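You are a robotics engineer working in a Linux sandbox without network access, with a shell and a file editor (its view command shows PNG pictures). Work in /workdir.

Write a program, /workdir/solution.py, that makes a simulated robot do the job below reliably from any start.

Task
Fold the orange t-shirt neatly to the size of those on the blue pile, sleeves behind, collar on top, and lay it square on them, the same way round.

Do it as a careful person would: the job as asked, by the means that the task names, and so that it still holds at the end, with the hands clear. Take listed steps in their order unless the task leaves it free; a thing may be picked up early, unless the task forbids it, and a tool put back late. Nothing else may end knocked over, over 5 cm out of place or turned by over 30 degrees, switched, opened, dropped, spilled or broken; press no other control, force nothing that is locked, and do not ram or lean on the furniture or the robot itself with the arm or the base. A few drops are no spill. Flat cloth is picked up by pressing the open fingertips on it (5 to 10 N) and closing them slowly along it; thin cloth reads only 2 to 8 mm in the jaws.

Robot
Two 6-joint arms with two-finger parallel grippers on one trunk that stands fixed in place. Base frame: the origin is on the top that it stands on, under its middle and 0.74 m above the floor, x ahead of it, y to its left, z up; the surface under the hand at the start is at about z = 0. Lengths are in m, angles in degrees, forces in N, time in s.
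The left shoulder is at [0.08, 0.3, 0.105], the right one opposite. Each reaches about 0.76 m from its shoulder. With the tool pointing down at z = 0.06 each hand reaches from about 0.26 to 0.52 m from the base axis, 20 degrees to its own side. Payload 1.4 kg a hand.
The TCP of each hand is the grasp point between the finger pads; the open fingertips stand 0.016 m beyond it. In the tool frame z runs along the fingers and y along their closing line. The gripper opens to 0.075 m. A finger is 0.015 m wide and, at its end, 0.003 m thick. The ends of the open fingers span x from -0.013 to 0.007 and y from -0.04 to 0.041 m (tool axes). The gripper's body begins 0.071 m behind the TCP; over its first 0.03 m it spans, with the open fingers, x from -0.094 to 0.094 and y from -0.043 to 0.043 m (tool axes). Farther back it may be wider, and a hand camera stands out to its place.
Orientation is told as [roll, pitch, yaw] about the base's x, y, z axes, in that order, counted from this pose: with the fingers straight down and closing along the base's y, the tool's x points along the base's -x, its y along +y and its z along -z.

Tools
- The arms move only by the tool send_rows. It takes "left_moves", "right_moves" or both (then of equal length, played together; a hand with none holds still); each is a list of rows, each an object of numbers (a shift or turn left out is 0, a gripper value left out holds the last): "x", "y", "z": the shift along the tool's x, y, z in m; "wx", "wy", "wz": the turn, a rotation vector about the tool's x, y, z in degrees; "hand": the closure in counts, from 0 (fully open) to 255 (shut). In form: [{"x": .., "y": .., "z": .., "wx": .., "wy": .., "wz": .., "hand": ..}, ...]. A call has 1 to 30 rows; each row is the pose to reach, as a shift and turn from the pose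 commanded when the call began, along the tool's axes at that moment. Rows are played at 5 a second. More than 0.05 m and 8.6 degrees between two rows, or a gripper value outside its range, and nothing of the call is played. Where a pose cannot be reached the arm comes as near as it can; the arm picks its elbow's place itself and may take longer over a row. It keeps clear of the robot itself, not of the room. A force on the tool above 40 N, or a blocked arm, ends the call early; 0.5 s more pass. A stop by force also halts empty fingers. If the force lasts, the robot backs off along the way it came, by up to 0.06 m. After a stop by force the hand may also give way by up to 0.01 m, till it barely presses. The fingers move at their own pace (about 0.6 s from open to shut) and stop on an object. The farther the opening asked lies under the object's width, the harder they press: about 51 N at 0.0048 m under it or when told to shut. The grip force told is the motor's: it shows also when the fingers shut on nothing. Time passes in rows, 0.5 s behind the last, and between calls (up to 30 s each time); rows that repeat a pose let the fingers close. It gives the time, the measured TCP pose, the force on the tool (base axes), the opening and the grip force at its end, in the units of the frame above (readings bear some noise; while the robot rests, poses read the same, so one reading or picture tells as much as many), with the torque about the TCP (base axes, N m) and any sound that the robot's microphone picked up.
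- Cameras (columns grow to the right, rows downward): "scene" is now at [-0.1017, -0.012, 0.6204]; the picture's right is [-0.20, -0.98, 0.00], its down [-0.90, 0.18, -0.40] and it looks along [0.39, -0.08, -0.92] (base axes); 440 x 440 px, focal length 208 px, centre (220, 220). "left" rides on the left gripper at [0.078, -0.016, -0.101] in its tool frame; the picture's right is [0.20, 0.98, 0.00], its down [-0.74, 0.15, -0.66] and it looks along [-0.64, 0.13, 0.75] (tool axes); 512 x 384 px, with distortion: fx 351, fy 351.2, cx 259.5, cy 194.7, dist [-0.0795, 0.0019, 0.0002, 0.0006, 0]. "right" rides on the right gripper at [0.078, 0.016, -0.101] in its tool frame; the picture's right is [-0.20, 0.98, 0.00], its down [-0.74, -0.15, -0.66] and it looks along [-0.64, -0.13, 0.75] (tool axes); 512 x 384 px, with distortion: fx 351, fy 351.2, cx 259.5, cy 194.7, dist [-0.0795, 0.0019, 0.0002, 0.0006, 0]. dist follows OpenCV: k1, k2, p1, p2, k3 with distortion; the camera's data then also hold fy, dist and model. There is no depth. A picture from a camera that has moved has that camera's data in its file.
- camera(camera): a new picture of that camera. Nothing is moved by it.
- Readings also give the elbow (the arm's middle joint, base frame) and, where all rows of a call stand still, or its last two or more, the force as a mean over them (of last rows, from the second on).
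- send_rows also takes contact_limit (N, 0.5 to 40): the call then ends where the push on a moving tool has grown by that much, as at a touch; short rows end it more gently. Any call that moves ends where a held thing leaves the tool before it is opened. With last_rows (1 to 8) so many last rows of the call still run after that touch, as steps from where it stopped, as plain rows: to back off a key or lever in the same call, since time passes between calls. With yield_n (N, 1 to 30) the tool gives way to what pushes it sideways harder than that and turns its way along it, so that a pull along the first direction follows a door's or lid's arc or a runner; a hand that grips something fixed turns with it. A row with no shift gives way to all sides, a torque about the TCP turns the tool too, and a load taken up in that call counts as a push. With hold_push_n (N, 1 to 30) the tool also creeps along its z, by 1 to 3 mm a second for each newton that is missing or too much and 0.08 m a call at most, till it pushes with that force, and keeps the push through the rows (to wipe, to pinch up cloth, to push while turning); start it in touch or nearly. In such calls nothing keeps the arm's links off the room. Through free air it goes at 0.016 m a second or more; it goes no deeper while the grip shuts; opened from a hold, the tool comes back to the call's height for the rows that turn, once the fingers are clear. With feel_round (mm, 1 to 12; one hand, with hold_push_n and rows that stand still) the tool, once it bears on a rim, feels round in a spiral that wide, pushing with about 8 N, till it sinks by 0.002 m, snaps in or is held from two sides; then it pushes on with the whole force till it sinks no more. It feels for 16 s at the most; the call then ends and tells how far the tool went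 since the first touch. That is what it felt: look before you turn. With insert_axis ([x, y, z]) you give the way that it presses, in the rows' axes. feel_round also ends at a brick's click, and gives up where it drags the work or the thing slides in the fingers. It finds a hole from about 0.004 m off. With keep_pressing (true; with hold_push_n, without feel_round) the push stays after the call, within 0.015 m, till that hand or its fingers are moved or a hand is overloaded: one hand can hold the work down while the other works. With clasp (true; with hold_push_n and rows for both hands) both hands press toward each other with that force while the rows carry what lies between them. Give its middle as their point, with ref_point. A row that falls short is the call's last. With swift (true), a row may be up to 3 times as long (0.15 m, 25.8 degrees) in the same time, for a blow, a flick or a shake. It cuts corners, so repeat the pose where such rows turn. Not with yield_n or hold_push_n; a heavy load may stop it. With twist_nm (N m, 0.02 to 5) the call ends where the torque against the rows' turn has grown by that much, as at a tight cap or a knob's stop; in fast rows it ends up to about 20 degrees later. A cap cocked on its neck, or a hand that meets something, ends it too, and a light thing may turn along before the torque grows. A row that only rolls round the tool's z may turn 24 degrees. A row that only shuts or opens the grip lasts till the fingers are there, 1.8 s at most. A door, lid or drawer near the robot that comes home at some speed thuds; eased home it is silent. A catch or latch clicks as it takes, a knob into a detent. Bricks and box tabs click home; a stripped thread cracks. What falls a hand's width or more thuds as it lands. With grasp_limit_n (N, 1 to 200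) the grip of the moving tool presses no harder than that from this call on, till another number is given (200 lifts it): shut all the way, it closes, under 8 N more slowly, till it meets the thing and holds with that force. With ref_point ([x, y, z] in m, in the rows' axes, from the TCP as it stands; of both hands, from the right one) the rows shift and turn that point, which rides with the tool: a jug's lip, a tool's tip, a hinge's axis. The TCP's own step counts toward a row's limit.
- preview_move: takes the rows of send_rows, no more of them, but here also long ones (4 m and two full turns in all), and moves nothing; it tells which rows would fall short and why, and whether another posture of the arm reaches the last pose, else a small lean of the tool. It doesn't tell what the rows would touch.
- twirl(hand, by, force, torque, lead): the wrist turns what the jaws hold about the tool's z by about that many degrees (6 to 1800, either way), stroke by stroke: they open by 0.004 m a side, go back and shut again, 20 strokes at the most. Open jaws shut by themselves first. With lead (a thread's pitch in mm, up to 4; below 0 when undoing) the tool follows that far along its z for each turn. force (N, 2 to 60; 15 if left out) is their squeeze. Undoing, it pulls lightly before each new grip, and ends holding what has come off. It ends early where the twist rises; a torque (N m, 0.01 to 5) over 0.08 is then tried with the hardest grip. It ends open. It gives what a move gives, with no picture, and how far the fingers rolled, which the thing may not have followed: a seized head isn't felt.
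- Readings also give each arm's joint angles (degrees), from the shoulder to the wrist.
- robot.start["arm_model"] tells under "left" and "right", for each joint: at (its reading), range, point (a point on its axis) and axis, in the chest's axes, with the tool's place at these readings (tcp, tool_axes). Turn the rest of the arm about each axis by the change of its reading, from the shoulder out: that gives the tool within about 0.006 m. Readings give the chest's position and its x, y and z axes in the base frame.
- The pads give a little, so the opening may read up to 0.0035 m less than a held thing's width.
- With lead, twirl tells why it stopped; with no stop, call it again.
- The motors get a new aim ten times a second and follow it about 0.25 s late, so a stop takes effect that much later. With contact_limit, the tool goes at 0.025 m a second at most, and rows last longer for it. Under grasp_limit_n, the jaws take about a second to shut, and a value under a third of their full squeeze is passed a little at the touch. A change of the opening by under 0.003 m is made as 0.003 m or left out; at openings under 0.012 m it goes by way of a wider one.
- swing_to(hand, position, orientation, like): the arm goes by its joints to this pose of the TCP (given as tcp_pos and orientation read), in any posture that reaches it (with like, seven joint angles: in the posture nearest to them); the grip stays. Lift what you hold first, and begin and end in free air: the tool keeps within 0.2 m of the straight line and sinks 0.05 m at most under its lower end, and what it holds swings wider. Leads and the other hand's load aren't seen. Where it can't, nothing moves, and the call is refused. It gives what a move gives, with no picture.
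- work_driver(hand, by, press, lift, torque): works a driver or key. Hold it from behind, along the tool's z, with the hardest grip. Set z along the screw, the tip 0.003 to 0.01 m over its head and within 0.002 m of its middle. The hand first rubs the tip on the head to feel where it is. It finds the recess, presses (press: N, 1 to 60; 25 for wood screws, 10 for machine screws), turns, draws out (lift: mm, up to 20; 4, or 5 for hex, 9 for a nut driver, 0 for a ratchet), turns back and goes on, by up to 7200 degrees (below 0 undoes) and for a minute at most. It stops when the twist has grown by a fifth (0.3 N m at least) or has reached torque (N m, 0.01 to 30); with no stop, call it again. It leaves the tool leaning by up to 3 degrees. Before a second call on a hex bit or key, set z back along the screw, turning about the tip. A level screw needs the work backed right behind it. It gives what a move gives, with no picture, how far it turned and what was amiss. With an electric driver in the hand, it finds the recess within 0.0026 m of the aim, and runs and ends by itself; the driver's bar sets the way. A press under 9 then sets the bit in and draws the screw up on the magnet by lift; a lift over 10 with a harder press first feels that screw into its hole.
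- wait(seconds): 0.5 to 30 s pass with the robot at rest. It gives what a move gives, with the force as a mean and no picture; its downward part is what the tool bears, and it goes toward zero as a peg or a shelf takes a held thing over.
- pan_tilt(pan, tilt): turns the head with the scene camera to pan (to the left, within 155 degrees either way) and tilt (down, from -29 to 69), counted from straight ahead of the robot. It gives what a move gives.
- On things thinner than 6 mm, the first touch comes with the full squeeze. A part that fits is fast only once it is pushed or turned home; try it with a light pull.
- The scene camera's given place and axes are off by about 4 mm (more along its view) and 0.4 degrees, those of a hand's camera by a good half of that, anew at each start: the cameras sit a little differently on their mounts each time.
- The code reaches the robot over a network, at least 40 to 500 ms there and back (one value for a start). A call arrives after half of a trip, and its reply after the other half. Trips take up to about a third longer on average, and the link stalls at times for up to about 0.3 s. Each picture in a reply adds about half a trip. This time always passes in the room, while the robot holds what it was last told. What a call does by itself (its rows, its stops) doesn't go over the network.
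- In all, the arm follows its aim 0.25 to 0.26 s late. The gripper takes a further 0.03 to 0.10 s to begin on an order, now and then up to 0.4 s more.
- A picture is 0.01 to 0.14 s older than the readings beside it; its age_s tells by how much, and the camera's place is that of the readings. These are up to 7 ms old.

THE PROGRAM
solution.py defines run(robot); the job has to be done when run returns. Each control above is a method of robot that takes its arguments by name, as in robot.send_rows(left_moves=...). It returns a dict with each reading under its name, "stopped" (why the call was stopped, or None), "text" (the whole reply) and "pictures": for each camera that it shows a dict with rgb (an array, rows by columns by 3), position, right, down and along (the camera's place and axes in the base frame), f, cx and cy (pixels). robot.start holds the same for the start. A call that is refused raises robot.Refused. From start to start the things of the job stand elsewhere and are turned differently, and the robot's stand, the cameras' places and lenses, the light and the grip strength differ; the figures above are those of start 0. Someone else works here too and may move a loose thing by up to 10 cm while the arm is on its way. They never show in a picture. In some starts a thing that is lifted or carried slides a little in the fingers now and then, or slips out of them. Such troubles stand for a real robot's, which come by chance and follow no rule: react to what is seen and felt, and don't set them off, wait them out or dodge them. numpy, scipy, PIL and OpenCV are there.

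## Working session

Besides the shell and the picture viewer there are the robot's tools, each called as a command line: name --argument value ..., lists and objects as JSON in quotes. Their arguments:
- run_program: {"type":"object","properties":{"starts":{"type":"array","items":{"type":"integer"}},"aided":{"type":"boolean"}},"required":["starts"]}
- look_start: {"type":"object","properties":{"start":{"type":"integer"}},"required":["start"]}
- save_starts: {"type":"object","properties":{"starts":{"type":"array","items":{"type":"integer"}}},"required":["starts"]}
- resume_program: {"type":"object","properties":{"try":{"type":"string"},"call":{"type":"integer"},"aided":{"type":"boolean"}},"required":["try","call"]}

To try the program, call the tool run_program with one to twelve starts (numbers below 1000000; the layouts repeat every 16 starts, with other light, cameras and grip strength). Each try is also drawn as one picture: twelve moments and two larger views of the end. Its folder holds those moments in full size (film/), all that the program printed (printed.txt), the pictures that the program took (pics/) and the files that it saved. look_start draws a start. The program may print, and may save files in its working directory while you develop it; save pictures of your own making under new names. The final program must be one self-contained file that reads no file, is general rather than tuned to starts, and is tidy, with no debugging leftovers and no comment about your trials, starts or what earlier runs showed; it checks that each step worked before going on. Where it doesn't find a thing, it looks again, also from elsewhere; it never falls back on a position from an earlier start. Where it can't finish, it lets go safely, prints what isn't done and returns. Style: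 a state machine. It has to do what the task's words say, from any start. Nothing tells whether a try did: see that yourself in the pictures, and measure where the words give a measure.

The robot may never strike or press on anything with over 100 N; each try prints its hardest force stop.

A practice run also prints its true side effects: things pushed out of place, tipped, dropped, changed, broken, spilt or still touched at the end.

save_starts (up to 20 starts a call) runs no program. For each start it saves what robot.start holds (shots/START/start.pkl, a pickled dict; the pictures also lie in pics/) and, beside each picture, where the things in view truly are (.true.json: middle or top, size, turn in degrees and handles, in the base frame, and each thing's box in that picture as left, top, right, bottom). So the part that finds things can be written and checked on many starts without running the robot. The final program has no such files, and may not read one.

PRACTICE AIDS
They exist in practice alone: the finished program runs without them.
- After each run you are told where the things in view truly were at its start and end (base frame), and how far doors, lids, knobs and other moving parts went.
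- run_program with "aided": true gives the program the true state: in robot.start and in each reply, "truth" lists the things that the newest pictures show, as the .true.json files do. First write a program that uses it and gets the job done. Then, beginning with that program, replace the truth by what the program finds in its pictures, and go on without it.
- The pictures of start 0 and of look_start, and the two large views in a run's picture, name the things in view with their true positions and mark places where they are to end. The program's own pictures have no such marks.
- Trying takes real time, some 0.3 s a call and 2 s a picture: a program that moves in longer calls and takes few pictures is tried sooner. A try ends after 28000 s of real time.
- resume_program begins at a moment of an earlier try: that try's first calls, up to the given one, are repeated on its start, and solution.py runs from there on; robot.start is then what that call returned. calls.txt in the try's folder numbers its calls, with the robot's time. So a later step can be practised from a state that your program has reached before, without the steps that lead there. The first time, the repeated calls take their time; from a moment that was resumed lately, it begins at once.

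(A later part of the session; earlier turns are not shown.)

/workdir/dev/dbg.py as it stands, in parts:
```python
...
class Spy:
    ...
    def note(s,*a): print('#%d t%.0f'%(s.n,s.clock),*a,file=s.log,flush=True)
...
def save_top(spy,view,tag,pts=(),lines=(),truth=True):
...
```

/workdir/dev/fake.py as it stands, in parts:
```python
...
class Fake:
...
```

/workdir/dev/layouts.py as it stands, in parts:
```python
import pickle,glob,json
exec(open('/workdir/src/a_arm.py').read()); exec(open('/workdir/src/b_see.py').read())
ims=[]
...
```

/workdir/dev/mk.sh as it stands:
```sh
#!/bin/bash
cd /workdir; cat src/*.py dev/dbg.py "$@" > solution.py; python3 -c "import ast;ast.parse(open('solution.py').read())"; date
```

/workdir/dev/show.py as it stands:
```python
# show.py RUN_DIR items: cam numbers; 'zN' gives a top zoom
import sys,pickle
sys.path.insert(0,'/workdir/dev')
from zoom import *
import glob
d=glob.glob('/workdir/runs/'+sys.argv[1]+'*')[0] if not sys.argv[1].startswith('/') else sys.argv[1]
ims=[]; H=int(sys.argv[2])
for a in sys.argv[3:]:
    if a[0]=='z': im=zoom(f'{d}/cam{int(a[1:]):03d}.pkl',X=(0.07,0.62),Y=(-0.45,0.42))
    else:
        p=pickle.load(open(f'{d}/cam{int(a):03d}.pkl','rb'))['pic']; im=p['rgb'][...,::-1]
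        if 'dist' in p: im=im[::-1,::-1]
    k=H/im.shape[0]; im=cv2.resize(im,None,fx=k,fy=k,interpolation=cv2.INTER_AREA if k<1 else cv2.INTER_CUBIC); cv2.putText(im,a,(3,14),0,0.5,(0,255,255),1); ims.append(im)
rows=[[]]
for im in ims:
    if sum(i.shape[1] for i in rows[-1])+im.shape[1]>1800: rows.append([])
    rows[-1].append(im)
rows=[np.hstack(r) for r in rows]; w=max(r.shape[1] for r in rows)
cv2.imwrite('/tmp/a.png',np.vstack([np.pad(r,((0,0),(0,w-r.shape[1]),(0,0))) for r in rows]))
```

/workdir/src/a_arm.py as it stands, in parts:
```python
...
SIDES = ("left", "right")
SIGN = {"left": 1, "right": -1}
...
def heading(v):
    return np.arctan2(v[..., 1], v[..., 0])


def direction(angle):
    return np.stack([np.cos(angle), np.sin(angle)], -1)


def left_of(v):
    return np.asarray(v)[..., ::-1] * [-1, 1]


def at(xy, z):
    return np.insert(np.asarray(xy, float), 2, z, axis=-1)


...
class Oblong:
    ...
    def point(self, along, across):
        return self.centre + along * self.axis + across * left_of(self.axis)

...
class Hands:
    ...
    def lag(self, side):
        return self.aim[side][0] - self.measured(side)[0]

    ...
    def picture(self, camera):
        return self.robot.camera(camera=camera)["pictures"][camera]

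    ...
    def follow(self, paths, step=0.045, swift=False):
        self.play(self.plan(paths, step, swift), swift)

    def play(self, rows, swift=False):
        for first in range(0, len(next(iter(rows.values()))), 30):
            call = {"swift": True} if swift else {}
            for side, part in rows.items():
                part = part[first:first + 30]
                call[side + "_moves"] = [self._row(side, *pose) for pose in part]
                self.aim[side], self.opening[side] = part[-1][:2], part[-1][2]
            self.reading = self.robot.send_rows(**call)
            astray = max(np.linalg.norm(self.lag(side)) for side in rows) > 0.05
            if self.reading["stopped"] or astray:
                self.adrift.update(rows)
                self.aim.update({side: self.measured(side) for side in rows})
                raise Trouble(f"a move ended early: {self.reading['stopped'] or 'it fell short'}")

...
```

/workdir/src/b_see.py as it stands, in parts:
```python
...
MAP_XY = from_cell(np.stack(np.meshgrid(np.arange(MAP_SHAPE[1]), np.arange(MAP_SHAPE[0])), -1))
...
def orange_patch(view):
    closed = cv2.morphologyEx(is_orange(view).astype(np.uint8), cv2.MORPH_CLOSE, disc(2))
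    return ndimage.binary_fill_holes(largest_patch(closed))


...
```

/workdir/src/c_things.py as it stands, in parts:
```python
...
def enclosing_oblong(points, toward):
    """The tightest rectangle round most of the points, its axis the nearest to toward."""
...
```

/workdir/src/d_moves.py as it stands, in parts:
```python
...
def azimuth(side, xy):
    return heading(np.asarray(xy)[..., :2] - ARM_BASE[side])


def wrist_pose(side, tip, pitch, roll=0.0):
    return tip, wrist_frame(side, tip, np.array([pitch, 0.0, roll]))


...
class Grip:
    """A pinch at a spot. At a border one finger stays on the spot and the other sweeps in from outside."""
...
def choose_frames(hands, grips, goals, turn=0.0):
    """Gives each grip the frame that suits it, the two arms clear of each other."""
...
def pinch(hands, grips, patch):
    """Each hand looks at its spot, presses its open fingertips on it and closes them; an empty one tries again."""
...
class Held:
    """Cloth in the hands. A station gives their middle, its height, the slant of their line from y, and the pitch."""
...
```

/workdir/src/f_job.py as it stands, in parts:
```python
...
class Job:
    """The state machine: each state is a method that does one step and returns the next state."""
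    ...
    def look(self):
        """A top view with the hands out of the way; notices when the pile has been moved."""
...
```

View /tmp/a.png

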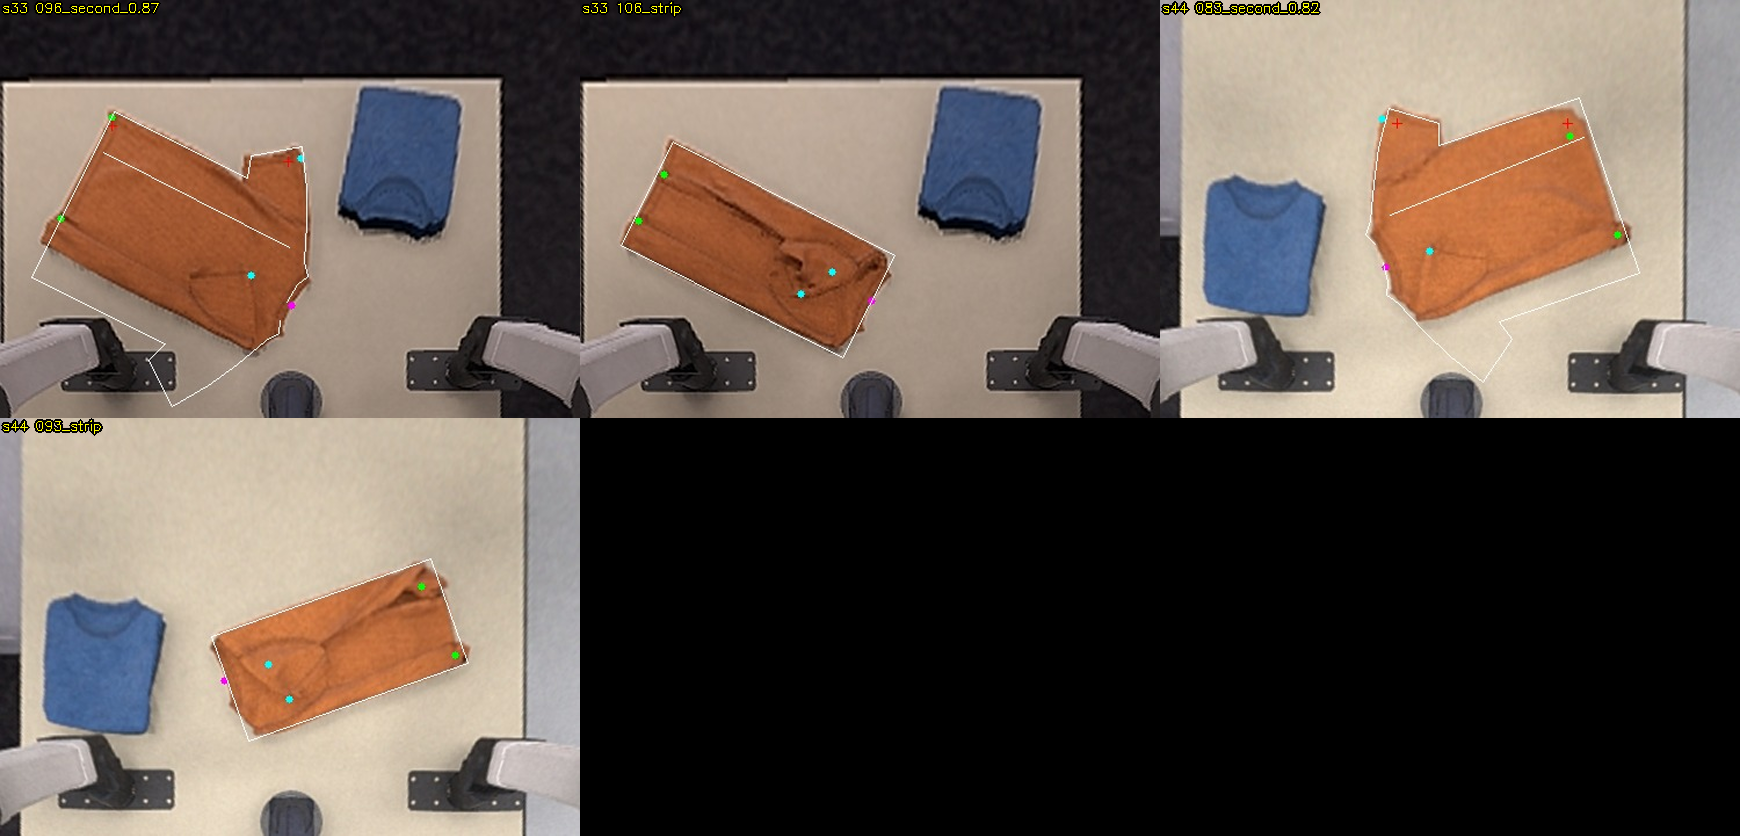

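```bash
cd /workdir && python3 - <<'E'
import re
p='src/a_arm.py'; s=open(p).read()
s=s.replace('''            astray = max(np.linalg.norm(self.lag(side)) for side in rows) > 0.05
            if self.reading["stopped"] or astray:''','''            astray = max(np.linalg.norm(self.lag(side)) for side in rows) > 0.05
            if self.reading["stopped"] or astray or "out of reach" in self.reading["text"]:''')
open(p,'w').write(s)
E
cat > dev/end0.py <<'E'
TIME_CAP=1e9
def begin(robot):
    robot=Spy(robot); job=Job(robot); view=job.look(); return robot,job,job.hands,view
def shoulder_grips(job,view,toward,left_on_left):
    patch=orange_patch(view); strip=enclosing_oblong(MAP_XY[patch][::3],toward)
    job.robot.note('strip',strip.centre,np.degrees(heading(strip.axis)),strip.length,strip.width)
    grips={}
    for side in SIDES:
        k=SIGN[side]*(1 if left_on_left else -1)
        grips[side]=Grip(strip.point(strip.length/2-0.047,k*(strip.width/2-0.024)),-direction(heading(strip.axis)+k*np.radians(20)),opening=0.046,slack=15)
    save_top(job.robot,view,'strip',[g.spot for g in grips.values()])
    return strip,grips,patch
def peek(hands,side,target,dist=0.3,elev=45):
    az=azimuth(side,target); look=at(np.cos(np.radians(elev))*direction(az),-np.sin(np.radians(elev)))
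    tip,frame=wrist_pose(side,np.array(target)-(dist-0.12)*look+[0,0,-0.03],np.radians(-elev+38))
    hands.follow({side:[(tip,frame,None)]},0.12,swift=True); hands.picture(side)
E
cat > dev/e1.py <<'E'
def run(robot):
    robot,job,hands,view=begin(robot)
    try:
        pile=job.table.pile; e=-pile.axis; O=pile.point(pile.length/2,0)
        strip,grips,patch=shoulder_grips(job,view,[0,1],False)
        choose_frames(hands,grips,{s:O+SIGN[s]*left_of(-e)*0.07 for s in SIDES},heading(-e)-heading(-strip.axis))
        pinch(hands,grips,patch)
        held=Held(hands,SIDES); a=strip.axis; th=heading(a); te=heading(e)%(2*np.pi); held.span+=0.004
        robot.note(held.slant,held.span,th,te)
        def go(pts): held.go([(m,z,t-np.pi,p) for m,z,t,p in pts],0.035); hands.picture('scene')
        m=held.middle; Q=O+e*0.065
        t1=te-np.radians(75)
        go([(m,0.06,th,-85),(m-a*0.05,0.17,th,-65),(m-a*0.1,0.3,th,-40)])
        go([(Q-direction(t1)*0.2,0.32,t1,-35),(Q-direction(t1)*0.08,0.33,t1,-35)])
        go([(Q,0.36,t1,-30),(Q+direction(t1)*0.05,0.395,t1,-25)])
        ts=np.linspace(t1,te,7)
        go([(Q+direction(t)*0.055,0.395,t,-25) for t in ts[1:4]])
        go([(Q+direction(t)*0.055,0.395,t,-25) for t in ts[4:]])
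        go([(Q+e*0.11,0.35,te,-35)])
    except Exception as e:
        robot.note('EXC',traceback.format_exc()); print('EXC',e)
E
dev/mk.sh dev/end0.py dev/e1.py; cat dev/fake.py; cat dev/last.sh
```

```text
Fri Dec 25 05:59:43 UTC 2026
# dry run of solution.py against a robot that only follows rows and replays one picture
import sys,os,pickle,numpy as np,runpy
from scipy.spatial.transform import Rotation as Rot
class Fake:
    class Refused(Exception): pass
    def __init__(s,st,pics=None):
        s.start=pickle.load(open(f'/workdir/shots/{st}/start.pkl','rb')); s.r={k:v for k,v in s.start.items() if k!='pictures'}; s.r['text']=''; s.pics=pics
    def pan_tilt(s,**k): return dict(s.r)
    def wait(s,**k): return dict(s.r)
    def swing_to(s,hand,position,orientation): s.r[hand+'_tcp_pos']=position; s.r[hand+'_orientation']=orientation; return dict(s.r)
    def camera(s,camera):
        if s.pics and camera=='scene':
            d=pickle.load(open(s.pics.pop(0) if len(s.pics)>1 else s.pics[0],'rb')); return {'pictures':{camera:d['pic']},'truth':d['truth'],'stopped':None}
        return {'pictures':{camera:s.start['pictures'][camera]},'stopped':None}
    def send_rows(s,swift=False,**k):
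        R0=np.diag([-1.,1,-1]); sc=3 if swift else 1
        for h in ('left','right'):
            rows=k.get(h+'_moves')
            if not rows: continue
            assert len(rows)<=30
            lp=np.zeros(3); lr=Rot.identity()
            for r in rows:
                p=np.array([r[a] for a in 'xyz']); w=Rot.from_rotvec([r['w'+a] for a in 'xyz'],degrees=True)
                assert np.linalg.norm(p-lp)<=0.05*sc and np.degrees((w*lr.inv()).magnitude())<=8.6*sc,(p-lp,np.degrees((w*lr.inv()).magnitude()))
                lp,lr=p,w
            R=Rot.from_euler('xyz',s.r[h+'_orientation'],degrees=True).as_matrix()@R0
            s.r[h+'_tcp_pos']=list((np.array(s.r[h+'_tcp_pos'])+R@lp).round(5)); s.r[h+'_orientation']=list(Rot.from_matrix(R@lr.as_matrix()@R0).as_euler('xyz',degrees=True))
            s.r[h+'_tcp_pos']=[float(v) for v in s.r[h+'_tcp_pos']]
            s.r[h+'_gripper_width']=max(0.003,0.075*(1-rows[-1]['hand']/255)); s.r[h+'_grip_force']=50; n=len(rows)
        s.r['clock']+=0.2*n+0.7
        return dict(s.r)
if __name__=='__main__':
    for st in sys.argv[1:]:
        os.makedirs(f'/tmp/fk_start{st}',exist_ok=True); os.chdir(f'/tmp/fk_start{st}')
        f=Fake(int(st)); runpy.run_path('/workdir/solution.py')['run'](f); print(st,'clock',round(f.r['clock']))
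#!/bin/bash
# last.sh height items... : log digest and pictures of the newest run ('all' = every picture)
cd /workdir; d=$(ls -d runs/* | tail -1); echo $d $(tail -n 1 $d/calls.txt | cut -c1-30)
grep -E "^#|STOP|REFUSED|\| [a-z]|Trouble" $d/log.txt | sed 's/F\[[^]]*\]//g' | cut -c1-260
grep -E "g[1-9]" $d/log.txt | sed -E 's/^ *([0-9]+) .* t[0-9.]+ w[0-9]+/\1/; s/F?\[[^]]*\]//g; s/ +/ /g' | tr '\n' ';' | cut -c1-700; echo
h=$1; shift; f=$(ls $d/cam*.pkl | sed 's/.*cam0*\([0-9]*\).pkl/\1/'); items=""
for n in $f; do if grep -q "^  $((n-1)) send_rows.*L \[0.29.*R \[0.29" $d/log.txt; then items="$items z$n"; else items="$items $n"; fi; done
rm -f /tmp/a.png; python3 dev/show.py $(pwd)/$d $h ${@:-$items}
```

```bash
cd /workdir && cat > dev/fk.py <<'E'
# fk.py LAYOUT pic.pkl... : dry run of solution.py on replayed scene pictures
import sys,os
sys.path.insert(0,'/workdir/dev')
from fake import *
st=int(sys.argv[1]); pics=[os.path.abspath(p) for p in sys.argv[2:]]
os.makedirs(f'/tmp/fk_start{st}',exist_ok=True); os.chdir(f'/tmp/fk_start{st}'); os.system('rm -f *')
g={'__name__':'sol'}; exec(compile(open('/workdir/solution.py').read(),'solution.py','exec'),g); g['aim_by_sight']=lambda *a:None
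f=Fake(st,pics); g['run'](f); print('clock',round(f.r['clock'])); os.system("grep -E '^#|Error|File|Trouble' log.txt | cut -c1-250")
E
python3 dev/fk.py 12 runs/068_start44/cam093.pkl
```

```text
#4 t1 pile [0.261 0.314] -6.0 0.2213150798813561 0.18085710943015343 0.7 {'left': np.float64(0.46799999999999997), 'right': np.float64(0.40800000000000003)} {'left': np.float64(0.45799999999999996), 'right': np.float64(0.398)}
#4 t1 strip [ 0.30094732 -0.08458137] 109.5 0.4013776274224675 0.1916165065280956
#7 t6 touch {'left': ([-0.0, -0.0, -0.0], -0.2), 'right': ([0.0, 0.0, -0.0], -0.7)}
#8 t9 held {'left': 0.003, 'right': 0.003}
#8 t9 -1.2304571226560026 0.147616506527952 1.9111355309337907 3.0281462522101616
clock 23
```

resume_program --try "068_start44" --call 93 --aided true

```text
start 44: the program ran to its end; ended at 188 s after 22 calls; force stops 0; side effects: trial tee is still touched; picture: runs/069_start44/film.png
truly, at the start (base frame, m): orange t-shirt middle [0.205, -0.067, 0.028], its own corners (two of the hem, then the upper outer ends) [[0.141, -0.052, 0.002], [0.174, -0.138, 0.002], [0.205, -0.164, 0.001], [0.157, 0.013, 0.001]], the middle of its top edge [0.306, -0.084, 0.002], 20% lying open; folded blue t-shirt middle [0.261, 0.311, 0.031], turned -95.0 degrees; folded blue t-shirt middle [0.271, 0.31, 0.01], turned -97.0 degrees
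truly, at the end (base frame, m): orange t-shirt middle [0.243, 0.33, 0.201], its own corners (two of the hem, then the upper outer ends) [[0.354, 0.332, 0.055], [0.31, 0.232, 0.05], [0.202, 0.202, 0.303], [0.255, 0.321, 0.232]], the middle of its top edge [0.177, 0.348, 0.345], 21% lying open; folded blue t-shirt middle [0.261, 0.311, 0.031], turned -95.0 degrees; folded blue t-shirt middle [0.271, 0.31, 0.01], turned -97.0 degrees
```

```bash
cd /workdir && dev/last.sh 440; grep camera runs/069_start44/log.txt | cut -c1-220
```

```text
runs/069_start44 115 188.2 s camera
#4 t159 pile [0.261 0.314] -6.0 0.22064728880138412 0.18081666870854646 0.7 {'left': np.float64(0.46799999999999997), 'right': np.float64(0.40800000000000003)} {'left': np.float64(0.45799999999999996), 'right': np.float64(0.398)}
#4 t159 strip [ 0.30093566 -0.08461352] 109.5 0.40086757303970916 0.19185344328362994
#7 t168 shift left [-0.008 -0.002] fit 0.96 lag [-0.0002 -0.0004 -0.0026] tilt 16
#8 t168 shift right [-0.008  0.012] fit 0.94 lag [ 0.0023 -0.0032 -0.0023] tilt 11
#9 t170 touch {'left': ([-0.0006, 0.0004, -0.0106], 6.1), 'right': ([0.0, -0.0012, -0.0165], 11.0)}
#10 t172 held {'left': 0.0046, 'right': 0.0068}
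#10 t172 -1.3128581220559283 0.14296716043032734 1.9111355309337907 3.0368728984701336
10 L w0.0046 g42 R w0.0068 g11 n=9;11 L w0.0042 g42 R w0.0068 g10 n=14;13 L w0.0041 g41 R w0.0066 g9 n=10;15 L w0.0038 g40 R w0.0064 g9 n=7;17 L w0.0038 g40 R w0.0062 g8 n=6;19 L w0.0036 g39 R w0.0061 g7 n=7;21 L w0.0036 g38 R w0.0061 g7 n=3;

  4 camera t159.4 w2 scene oc [[0.409, -0.227, 0.002], [0.291, -0.286, 0.021], [0.276, 0.037, 0.012], [0.215, 0.002, 0.029]] neck [0.248, 0.113, 0.002] open 0.5 top 0.038
  7 camera t167.5 w12 left oc [[0.409, -0.227, 0.002], [0.291, -0.286, 0.021], [0.276, 0.037, 0.012], [0.215, 0.002, 0.029]] neck [0.248, 0.113, 0.002] open 0.5 top 0.038
  8 camera t167.5 w13 right oc [[0.409, -0.227, 0.002], [0.291, -0.286, 0.021], [0.276, 0.037, 0.012], [0.215, 0.002, 0.029]] neck [0.248, 0.113, 0.002] open 0.5 top 0.038
  12 camera t175.9 w53 scene oc [[0.428, -0.143, 0.002], [0.261, -0.18, 0.021], [0.299, -0.067, 0.256], [0.298, -0.092, 0.188]] neck [0.289, 0.002, 0.291] open 0.23 top 0.317
  14 camera t179.0 w68 scene oc [[0.497, 0.137, 0.006], [0.329, 0.146, 0.022], [0.289, 0.16, 0.251], [0.37, 0.181, 0.2]] neck [0.345, 0.256, 0.313] open 0.15 top 0.341
  16 camera t181.5 w78 scene oc [[0.383, 0.272, 0.034], [0.294, 0.23, 0.049], [0.259, 0.297, 0.315], [0.333, 0.327, 0.254]] neck [0.33, 0.382, 0.394] open 0.15 top 0.412
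  18 camera t183.8 w86 scene oc [[0.386, 0.301, 0.043], [0.301, 0.238, 0.049], [0.23, 0.254, 0.319], [0.32, 0.326, 0.267]] neck [0.273, 0.381, 0.388] open 0.17 top 0.406
  20 camera t186.2 w96 scene oc [[0.364, 0.328, 0.049], [0.311, 0.232, 0.049], [0.258, 0.209, 0.329], [0.308, 0.326, 0.272]] neck [0.228, 0.344, 0.381] open 0.16 top 0.406
  22 camera t188.0 w104 scene oc [[0.354, 0.332, 0.055], [0.31, 0.232, 0.05], [0.199, 0.203, 0.303], [0.257, 0.323, 0.232]] neck [0.177, 0.348, 0.345] open 0.21 top 0.361
```

View /tmp/a.png

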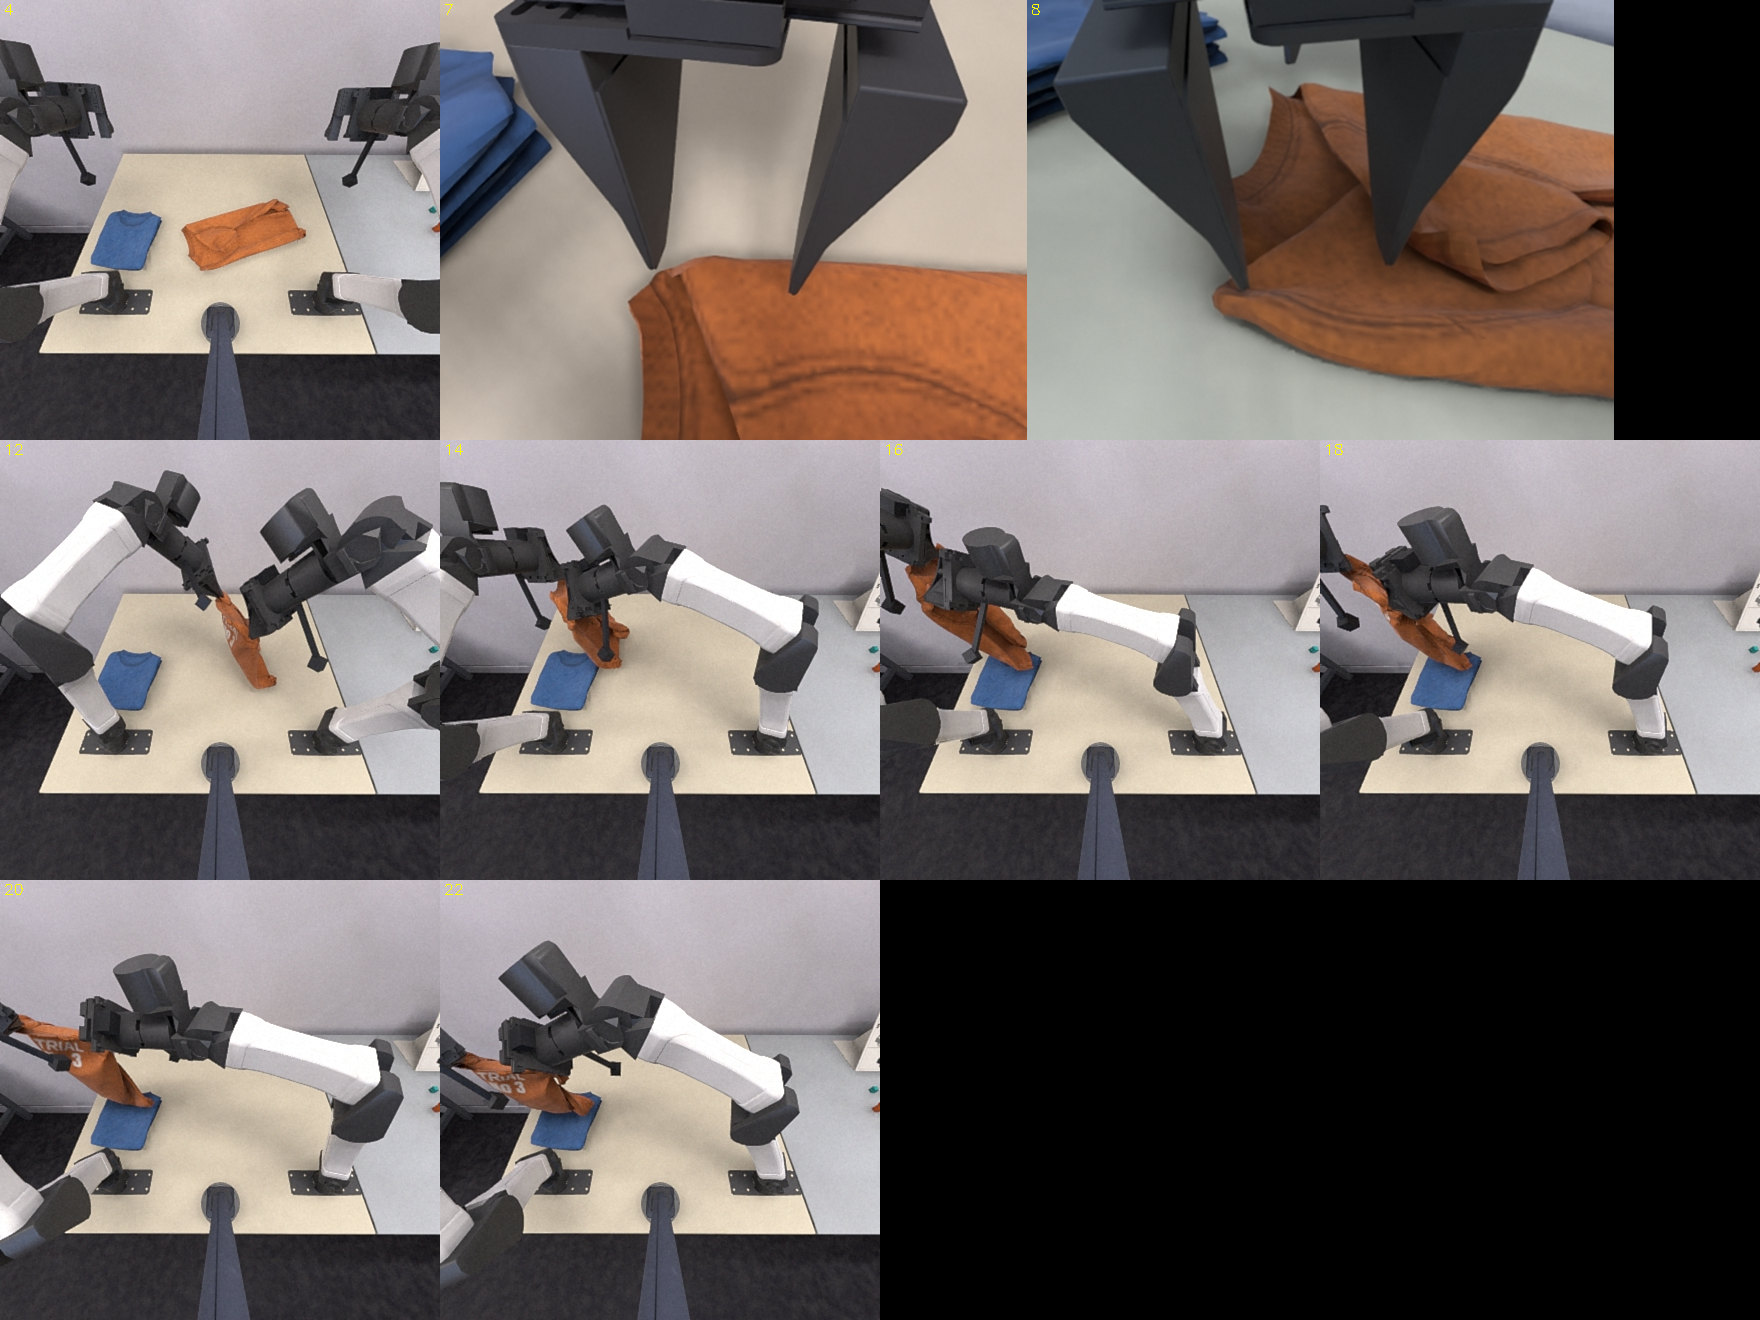

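View /workdir/runs/069_start44/film.png

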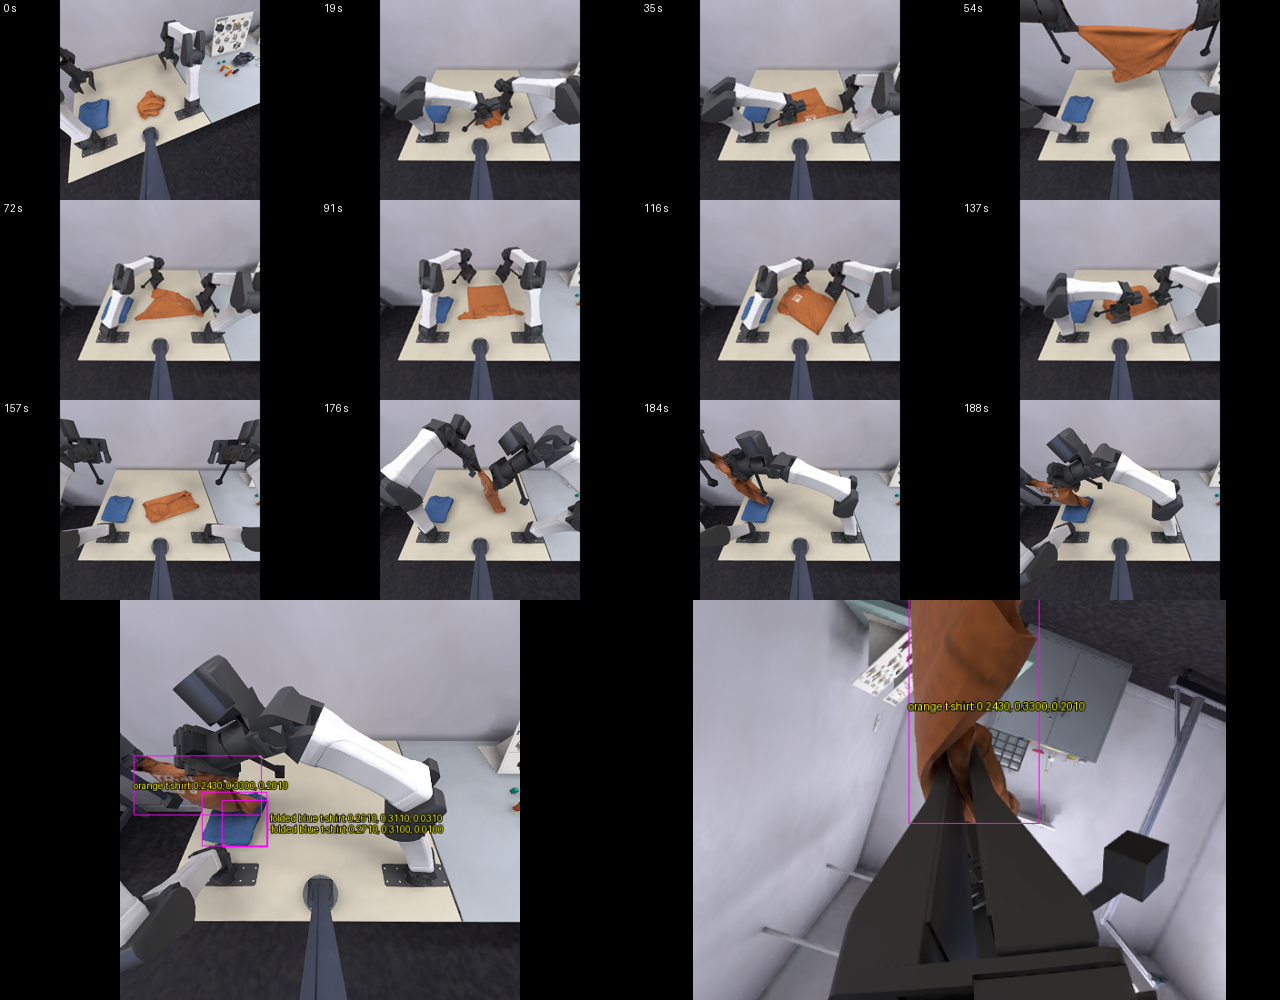

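```bash
cd /workdir && ls runs/069_start44 runs/040* | head -50; for d in runs/0[2-6][0-9]_*; do n=$(basename $d); echo -n "$n:$(head -1 $d/calls.txt | cut -c1-12 | tr -d '\n')..$(tail -n1 $d/calls.txt | cut -d' ' -f1) "; done | cut -c1-2600; ls -lt --time-style=+%H:%M dev/exp*.py | awk '{print $6,$7}' | tr '\n' ' '
```

```text
runs/040_start11:
calls.txt
cam004.pkl
cam006.pkl
cam009.pkl
cam011.pkl
cam013.pkl
cam015.pkl
cam017.pkl
cam018.pkl
cam021.pkl
cam023.pkl
film
film.png
log.txt
pics
printed.txt
solution.py

runs/069_start44:
calls.txt
cam004.pkl
cam007.pkl
cam008.pkl
cam012.pkl
cam014.pkl
cam016.pkl
cam018.pkl
cam020.pkl
cam022.pkl
film
film.png
log.txt
pics
printed.txt
solution.py
t004_strip.jpg
020_start11:1 1.2 s pan_..75 021_start11:1 1.2 s pan_..78 022_start11:1 1.2 s pan_..75 023_start11:1 1.2 s pan_..75 024_start11:1 1.2 s pan_..68 025_start11:1 1.2 s pan_..86 026_start11:1 1.2 s pan_..102 027_start11:1 1.2 s pan_..202 028_start11:1 1.2 s pan_..118 029_start11:1 1.2 s pan_..93 030_start11:1 1.2 s pan_..90 031_start11:1 1.2 s pan_..91 032_start11:1 1.2 s pan_..110 033_start11:1 1.2 s pan_..110 034_start11:1 1.2 s pan_..134 035_start11:1 1.2 s pan_..120 036_start11:1 1.2 s pan_..127 037_start11:1 1.2 s pan_..118 038_start11:1 1.2 s pan_..139 039_start11:1 1.2 s pan_..147 040_start11:1 1.2 s pan_..170 041_start11:1 1.2 s pan_..157 042_start11:1 1.2 s pan_..172 043_start11:1 1.2 s pan_..158 044_start11:1 1.2 s pan_..154 045_start11:1 1.2 s pan_..170 046_start11:1 1.2 s pan_..173 047_start11:1 1.2 s pan_..149 048_start11:1 1.2 s pan_..156 049_start11:1 1.2 s pan_..169 050_start11:1 1.2 s pan_..121 051_start11:1 1.2 s pan_..143 052_start11:1 1.2 s pan_..150 053_start11:1 1.2 s pan_..180 054_start11:1 1.2 s pan_..184 055_start11:1 1.2 s pan_..148 056_start11:1 1.2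 s pan_..159 057_start11:1 1.2 s pan_..131 058_start0:1 1.3 s swin..711 058_start1:1 1.2 s swin..714 058_start2:1 1.4 s swin..707 058_start3:1 1.3 s swin..703 058_start4:1 1.3 s swin..705 058_start5:1 1.3 s swin..707 058_start6:1 1.3 s swin..708 058_start7:1 1.3 s swin..707 059_start11:1 1.2 s pan_..142 060_start11:1 1.2 s pan_..163 061_start11:1 1.2 s pan_..141 062_start11:1 1.2 s pan_..163 063_start11:1 1.2 s pan_..181 064_start11:1 1.2 s pan_..177 065_start11:1 1.2 s pan_..169 066_start11:1 1.2 s pan_..193 067_start16:1 1.2 s pan_..103 067_start17:1 1.4 s pan_..132 067_start18:1 1.4 s pan_..132 067_start19:1 1.2 s pan_..130 067_start21:1 1.2 s pan_..122 067_start23:1 1.3 s pan_..130 067_start24:1 1.3 s pan_..121 067_start25:1 1.3 s pan_..128 067_start26:1 1.4 s pan_..113 067_start27:1 1.4 s pan_..117 067_start28:1 1.3 s pan_..118 067_start29:1 1.3 s pan_..121 068_start32:1 1.2 s pan_..115 068_start33:1 1.5 s pan_..106 068_start34:1 1.2 s pan_..125 068_start35:1 1.6 s pan_..115 068_start37:1 1.2 s pan_..134 068_start39:1 1.2 s pan_..133 068_start40:1 1.3 s pan_..125 068_start41:1 1.3 s pan_..134 068_start42:1 1.5 s pan_..120 068_start43:1 1.3 s pan_..134 068_start44:1 1.4 s pan_..93 068_start45:1 1.4 s pan_..123 069_start44:1 1.4 s pan_..115 
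04:28 dev/exp32.py 04:21 dev/exp31.py 04:11 dev/exp30.py 04:04 dev/exp29.py 04:01 dev/exp28.py 04:00 dev/exp27.py 03:54 dev/exp26.py 03:51 dev/exp24.py 03:41 dev/exp25.py 03:21 dev/exp23.py 03:19 dev/exp22.py 03:12 dev/exp21.py 03:08 dev/exp20.py 03:05 dev/exp19.py 02:59 dev/exp18.py 02:56 dev/exp17.py 02:54 dev/exp16.py 02:49 dev/exp15.py 02:40 dev/exp14.py 02:33 dev/exp13.py 02:28 dev/exp12.py 02:26 dev/exp11.py 02:23 dev/exp10.py 02:13 dev/exp9.py 01:44 dev/exp8.py 01:28 dev/exp7.py 01:26 dev/exp6.py 00:44 dev/exp5.py 00:28 dev/exp4.py 00:17 dev/exp3.py 00:03 dev/exp2.py 23:46 dev/exp1.py 
```

```bash
cd /workdir && for i in 12 13 14 15 16 17 18 19 20; do echo "## exp$i"; sed '/except Exception/,$d' dev/exp$i.py | cut -c1-260; done
```

```text
## exp12
def run(robot):
    robot,H=resync(robot)
    try:
        pile=H.table.pile; v=look(H,0.015)
        c,a,L,W=rect_of(v,pile.axis) if 'fk' not in os.getcwd() else (A([0.32,-0.13]),direction(4.4),0.21,0.195)
        robot.note(c,np.degrees(heading(a)),L,W)
        P=Oblong(c,a,L,W); corner=P.point(-L/2,W/2); d=unit(corner-c)
        held=corner-d*0.04
        peek(H,"right",A([0.52,-0.02,0.03]),dist=0.42,elev=30)
        F=choose2(H,{'left':(held+d*0.02,-d)},slack=10,lean=np.radians(4))['left']
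        pinch4(H,{'left':(held,-d,F)},op=0.05,z=-0.006,cams=True)
        goal=pile.point(-pile.length/2+0.008,pile.width/2)-d*0.03
        G=tool_frame(np.radians(-30),np.radians(38))
        H.follow({'left':[(at(held+d*0.02,0.05),F,None),(at(held+d*0.06,0.085),F,None)]},step=0.03)
        robot.camera(camera='right')
        H.follow({'left':[(at((held+goal)/2+d*0.02,0.085),F,None)]},step=0.03)
        robot.camera(camera='right')
        H.follow({'left':[(at(goal-d*0.02,0.078),G,None),(at(goal,0.062),G,None)]},step=0.03)
        robot.camera(camera='right');robot.camera(camera='left')
        let_go(H,['left'],0.025)
        park(H); look(H); peek(H,'right',A([0.58,0.07,0.05]),dist=0.33,elev=40)
## exp13
def run(robot):
    robot,H=resync(robot)
    try:
        pile=H.table.pile; v=look(H,0.015)
        c,a,L,W=rect_of(v,pile.axis) if 'fk' not in os.getcwd() else (A([0.32,-0.13]),direction(4.4),0.21,0.195)
        robot.note(c,np.degrees(heading(a)),L,W)
        P=Oblong(c,a,L,W); corner=P.point(-L/2,W/2); d=unit(corner-c)
        held=corner-d*0.042
        peek(H,"right",A([0.52,-0.02,0.03]),dist=0.42,elev=30)
        F=choose2(H,{'left':(held+d*0.02,-d)},slack=10,lean=np.radians(20))['left']
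        pinch4(H,{'left':(held,-d,F)},op=0.055,z=-0.008,cams=True)
        goal=pile.point(-pile.length/2+0.008,pile.width/2)-d*0.03
        G=tool_frame(np.radians(-30),np.radians(38))
        T=pile.point(pile.length/2,-pile.width/2); e=unit(goal-T); D=np.linalg.norm(goal-T); robot.note('D',D)
        def go(pts): H.follow({'left':[(at(T+e*s,z),f,None) for s,z,f in pts]},step=0.03)
        H.follow({'left':[(at(held+d*0.02,0.12),F,None)]},step=0.03)
        go([(0.02,0.24,F),(0.06,0.27,F)])
        robot.camera(camera='right');robot.camera(camera='scene')
        go([(0.11,0.26,F),(0.19,0.18,G)])
        robot.camera(camera='right')
        go([(D-0.015,0.10,G),(D,0.06,G)])
        robot.camera(camera='right');robot.camera(camera='left')
        let_go(H,['left'],0.025)
        park(H); look(H); peek(H,'right',A([0.58,0.07,0.05]),dist=0.33,elev=40)
## exp14
HOLD=(-1,0)
def run(robot):
    robot,H=resync(robot)
    try:
        pile=H.table.pile; v=look(H,0.015)
        c,a,L,W=rect_of(v,pile.axis) if 'fk' not in os.getcwd() else (A([0.32,-0.13]),direction(4.4),0.21,0.195)
        robot.note(c,np.degrees(heading(a)),L,W)
        P=Oblong(c,a,L,W); corner=P.point(HOLD[0]*L/2,HOLD[1]*W/2); d=unit(corner-c)
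        held=corner-d*0.04
        F=choose2(H,{'left':(held+d*0.02,-d)},slack=10,lean=np.radians(12))['left']
        pinch5(H,{'left':(held,-d,F)},op=0.055,z=-0.004,cams=False)
        end=pile.point(HOLD[0]*pile.length/2,HOLD[1]*pile.width/2); e=unit(end-pile.centre)
        T=2*pile.centre-end; D=np.linalg.norm(end-T)-0.02; robot.note('D',D)
        G=turned([0,0,1],heading(e)-heading(d))@F
        def go(pts): H.follow({'left':[(at(T+e*s,z),G,None) for s,z in pts]},step=0.03)
        H.follow({'left':[(at(held+d*0.0,0.12),F,None),(at(held-d*0.03,D+0.07),F,None)]},step=0.03)
        go([(-0.02,D+0.075)]); robot.wait(seconds=1.0)
        robot.camera(camera="scene")
        go([(0.0,D+0.055),(0.05,D+0.03),(0.5*D+0.02,0.5*D+0.075)])
        robot.camera(camera="scene")
        go([(D-0.015,0.095),(D,0.06)])
        robot.camera(camera='left')
        let_go(H,['left'],0.025)
        park(H); look(H); peek(H,'right',A([0.58,0.07,0.05]),dist=0.33,elev=40); park(H); peek(H,'left',A([0.58,0.07,0.05]),dist=0.33,elev=50)
## exp15
EDGE=(0,1)
def run(robot):
    robot,H=resync(robot)
    try:
        pile=H.table.pile; v=look(H,0.015)
        c,a,L,W=rect_of(v,pile.axis) if 'fk' not in os.getcwd() else (A([0.32,-0.13]),direction(4.4),0.21,0.195)
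        robot.note(c,np.degrees(heading(a)),L,W)
        P=Oblong(c,a,L,W); d=a*EDGE[0]+left_of(a)*EDGE[1]; e=pile.axis*EDGE[0]+left_of(pile.axis)*EDGE[1]
        depth,span=(L,W) if EDGE[0] else (W,L); pd=pile.length if EDGE[0] else pile.width
        sg={'left':np.sign(left_of(d)[1]),'right':-np.sign(left_of(d)[1])}
        off={'left':span/2-0.025,'right':span/2-0.045}
        held={s:c+d*(depth/2-0.04)+left_of(d)*sg[s]*off[s] for s in SIDES}
        F=choose2(H,{s:(held[s]+d*0.02,-d) for s in SIDES},slack=20,lean=np.radians(10))
        pinch5(H,{s:(held[s],-d,F[s]) for s in SIDES},op=0.055,z=-0.004,cams=True)
        T=pile.centre-e*pd/2; D=pd-0.025; R=turned([0,0,1],heading(e)-heading(d))
        def go(pts): H.follow({s:[(at(T+e*q+left_of(e)*sg[s]*(off[s]+0.004),z),R@F[s],None) for q,z in pts] for s in SIDES},step=0.03)
        H.follow({s:[(at(held[s]+d*0.01,0.12),None,None),(at(held[s]+d*0.02,D+0.03),None,None)] for s in SIDES},step=0.03)
        robot.camera(camera="scene")
        go([(-0.01,D+0.04),(0.045,D+0.045)])
        robot.camera(camera="scene")
        go([(0.5*D+0.03,0.5*D+0.075),(D-0.01,0.09),(D,0.06)])
        robot.camera(camera='left');robot.camera(camera='right')
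        let_go(H,SIDES,0.025)
        park(H); look(H); peek(H,'right',A([0.58,0.07,0.05]),dist=0.33,elev=40); park(H); peek(H,'left',A([0.58,0.07,0.05]),dist=0.33,elev=50)
## exp16
LEAN=55
def run(robot):
    robot,H=resync(robot)
    try:
        v=look(H,0.012)
        c,a,L,W=rect_of(v,A([-1,0.])) if 'fk' not in os.getcwd() else (A([0.32,0.]),direction(3.14),0.21,0.195)
        robot.note(c,np.degrees(heading(a)),L,W)
        out={'left':-left_of(a),'right':left_of(a)}; lam=np.radians(LEAN); op=0.05
        F={s:turned(at(left_of(out[s]),0),lam)@tool_frame(heading(-a),0.) for s in SIDES}
        def P(s,inside,z,o):
            y=F[s][:,1]*np.sign(F[s][2,1]); return at(c+a*(L/2-0.05)+out[s]*(W/2-inside),z)+y*o/2
        H.follow({s:[(P(s,-0.02,0.07,op),F[s],op)] for s in SIDES},step=0.1,swift=True)
        H.follow({s:[(P(s,-0.02,z,op),F[s],op) for z in (0.025,0.012,0.005,0.,-0.004,-0.004)] for s in SIDES})
        robot.note('touch',{s:((H.measured(s)[0]-H.tip(s)).round(4).tolist(),H.reading[s+'_ft_force'][2]) for s in SIDES})
        for s in SIDES: robot.camera(camera=s)
        H.follow({s:[(P(s,i,-0.004,op),F[s],op) for i in (0.04,0.04)] for s in SIDES},step=0.015)
        for s in SIDES: robot.camera(camera=s)
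        H.follow({s:[(P(s,0.04,-0.004,o),F[s],o) for o in (0.04,0.03,0.02,0.01,0.)]+[(P(s,i,z,0),F[s],0.) for i,z in ((0.04,0.),(0.038,0.004),(0.03,0.012),(0.02,0.03))] for s in SIDES})
        for s in SIDES: robot.camera(camera=s)
        H.follow({s:[(P(s,0.02,0.12,0),F[s],0.)] for s in SIDES},step=0.03)
        for s in SIDES: robot.camera(camera=s)
## exp17
def run(robot):
    robot,H=resync(robot)
    try:
        v=look(H,0.015)
        c,a,L,W=rect_of(v,A([-1,0.])) if 'fk' not in os.getcwd() else (A([0.32,0.]),direction(3.14),0.21,0.195)
        robot.note(c,np.degrees(heading(a)),L,W)
        d=-a; sg={'left':1,'right':-1}; off=W/2-0.03
        held={s:c+d*(L/2-0.04)+left_of(d)*sg[s]*off for s in SIDES}
        inw={s:-rot2(np.radians(15)*sg[s])@d for s in SIDES}
        F=choose2(H,{s:(held[s]-inw[s]*0.025,inw[s]) for s in SIDES},slack=10,lean=np.radians(8))
        pinch5(H,{s:(held[s],inw[s],F[s]) for s in SIDES},op=0.055,z=-0.004,cams=True)
        T=A([0.2,0.]); e=A([1.,0]); D=0.195
        def go(pts): H.follow({s:[(at(T+e*q+left_of(e)*sg[s]*(off+0.006),z-0.042),F[s],None) for q,z in pts] for s in SIDES},step=0.03)
        H.follow({s:[(at(held[s],0.1),None,None),(at(held[s]-d*0.02,D+0.05),None,None)] for s in SIDES},step=0.03)
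        robot.camera(camera="scene")
        go([(-0.02,D+0.085),(-0.02,D+0.085)]); robot.camera(camera="scene"); robot.camera(camera='left')
        go([(0.0,D+0.06),(0.05,D+0.035),(0.5*D+0.03,0.5*D+0.07),(D-0.01,0.085),(D,0.06)])
        let_go(H,SIDES,0.025)
        park(H); look(H); peek(H,'right',A([0.3,0.0,0.02]),dist=0.3,elev=40)
## exp18
def run(robot):
    robot,H=resync(robot)
    try:
        v=look(H,0.006)
        c,a,L,W=rect_of(v,A([0,1.])) if 'fk' not in os.getcwd() else (A([0.267,0.005]),direction(1.57),0.422,0.19)
        robot.note(c,np.degrees(heading(a)),L,W)
        l=left_of(a); sg={'left':1,'right':-1}
        corner={s:c-a*L/2+l*sg[s]*W/2 for s in SIDES}
        F=choose2(H,{s:(corner[s]+(a-l*sg[s])*0.01,unit(a-l*sg[s])) for s in SIDES},slack=40,lean=np.radians(5))
        inw={s:unit(F[s][:2,1])*np.sign(F[s][:2,1]@(a-l*sg[s])) for s in SIDES}
        held={s:corner[s]+(a-l*sg[s])*0.012+inw[s]*0.016 for s in SIDES}
        pinch5(H,{s:(held[s],inw[s],F[s]) for s in SIDES},op=0.042,z=-0.005,cams=True)
        travel=L-0.036-0.04; r=travel/2
        th=np.radians([25,50,75,100,125,150,168,180])
        H.follow({s:[(at(held[s]+a*r*(1-np.cos(t))+l*sg[s]*0.004,0.025+0.72*r*np.sin(t)),None,None) for t in th] for s in SIDES},step=0.035)
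        for s in SIDES: robot.camera(camera=s)
        let_go(H,SIDES,0.025)
        park(H); look(H); peek(H,'right',A([0.27,0.1,0.02]),dist=0.3,elev=40)
## exp19
def run(robot):
    robot,H=resync(robot)
    try:
        v=look(H,0.006)
        c,a,L,W=rect_of(v,A([1,0.])) if 'fk' not in os.getcwd() else (A([0.367,-0.128]),direction(-0.2),0.422,0.19)
        robot.note(c,np.degrees(heading(a)),L,W)
        l=left_of(a); sg={'left':1,'right':-1}
        held={s:c-a*(L/2-0.026)+l*sg[s]*(W/2-0.02) for s in SIDES}
        F=choose2(H,{s:(held[s]-a*0.02,a) for s in SIDES},slack=20,lean=np.radians(5))
        real=pinch6(H,{s:(held[s],a,F[s]) for s in SIDES},orange_patch(v),0.004,op=0.045,z=-0.005,cams=True)
        def go(pts,**k): H.follow({s:[(at(held[s]+(real[s]-held[s])*(1-max(0,d)/0.4)+a*d+l*sg[s]*0.003,z),None,None) for d,z in pts] for s in SIDES},**k)
        go([(0.0,0.06),(0.0,0.16),(0.03,0.17)],step=0.035)
        robot.camera(camera='scene')
        neck=A(robot.tee()['neck'])[:2] if 'fk' not in os.getcwd() else c+a*0.14
        d=(neck-held['left'])@a+0.012-0.035-0.012; robot.note('d',d)
        go([(d-0.14,0.16),(d-0.04,0.08),(d,0.03)],step=0.035)
        for s in SIDES: robot.camera(camera=s)
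        let_go(H,SIDES,0.025)
        park(H); look(H); peek(H,'right',A([0.4,-0.13,0.02]),dist=0.3,elev=40)
## exp20
def run(robot):
    robot,H=resync(robot)
    try:
        c=A([0.415,-0.135])
        slide(H,{'right':c},c,A([0.30,-0.01]),np.radians(10),z=0.002)
        park(H); v=look(H,0.01)
        c,a,L,W=rect_of(v,A([1,0.])) if 'fk' not in os.getcwd() else (A([0.31,0.]),direction(0),0.22,0.195)
        robot.note(c,np.degrees(heading(a)),L,W)
        l=left_of(a); sg={'left':1,'right':-1}; off=W/2-0.022
        held={s:c+a*(L/2-0.022-0.05)+l*sg[s]*off for s in SIDES}
        F=choose2(H,{s:(held[s]+a*0.03,-a) for s in SIDES},slack=10,lean=np.radians(7))
        real=pinch6(H,{s:(held[s],-a,F[s]) for s in SIDES},orange_patch(v),0.01,op=0.07,z=-0.003,cams=True)
        T=A([0.41,0.]); e=A([-1.,0]); D=0.19
        def go(pts): H.follow({s:[(at(T+e*q+A([0,1.])*sg[s]*(off+0.005)+real[s]-held[s],z-0.042),F[s],None) for q,z in pts] for s in SIDES},step=0.03)
        H.follow({s:[(at(real[s]-a*0.02,0.1),None,None),(at(real[s]-a*0.04,D+0.04),None,None)] for s in SIDES},step=0.03)
        go([(-0.02,D+0.08),(-0.02,D+0.08)]); robot.camera(camera="scene"); robot.camera(camera='left')
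        go([(0.0,D+0.055),(0.05,D+0.03),(0.5*D+0.03,0.5*D+0.07),(D-0.01,0.085),(D,0.06)])
        for s in SIDES: robot.camera(camera=s)
        H.follow({s:[(H.tip(s)+at(e*q,z),None,0.012) for q,z in ((0,0),(0,0),(0.015,0.004),(0.03,0.015),(0.04,0.05))] for s in SIDES})
        park(H); look(H); peek(H,'right',A([0.3,0.0,0.02]),dist=0.3,elev=40)
```

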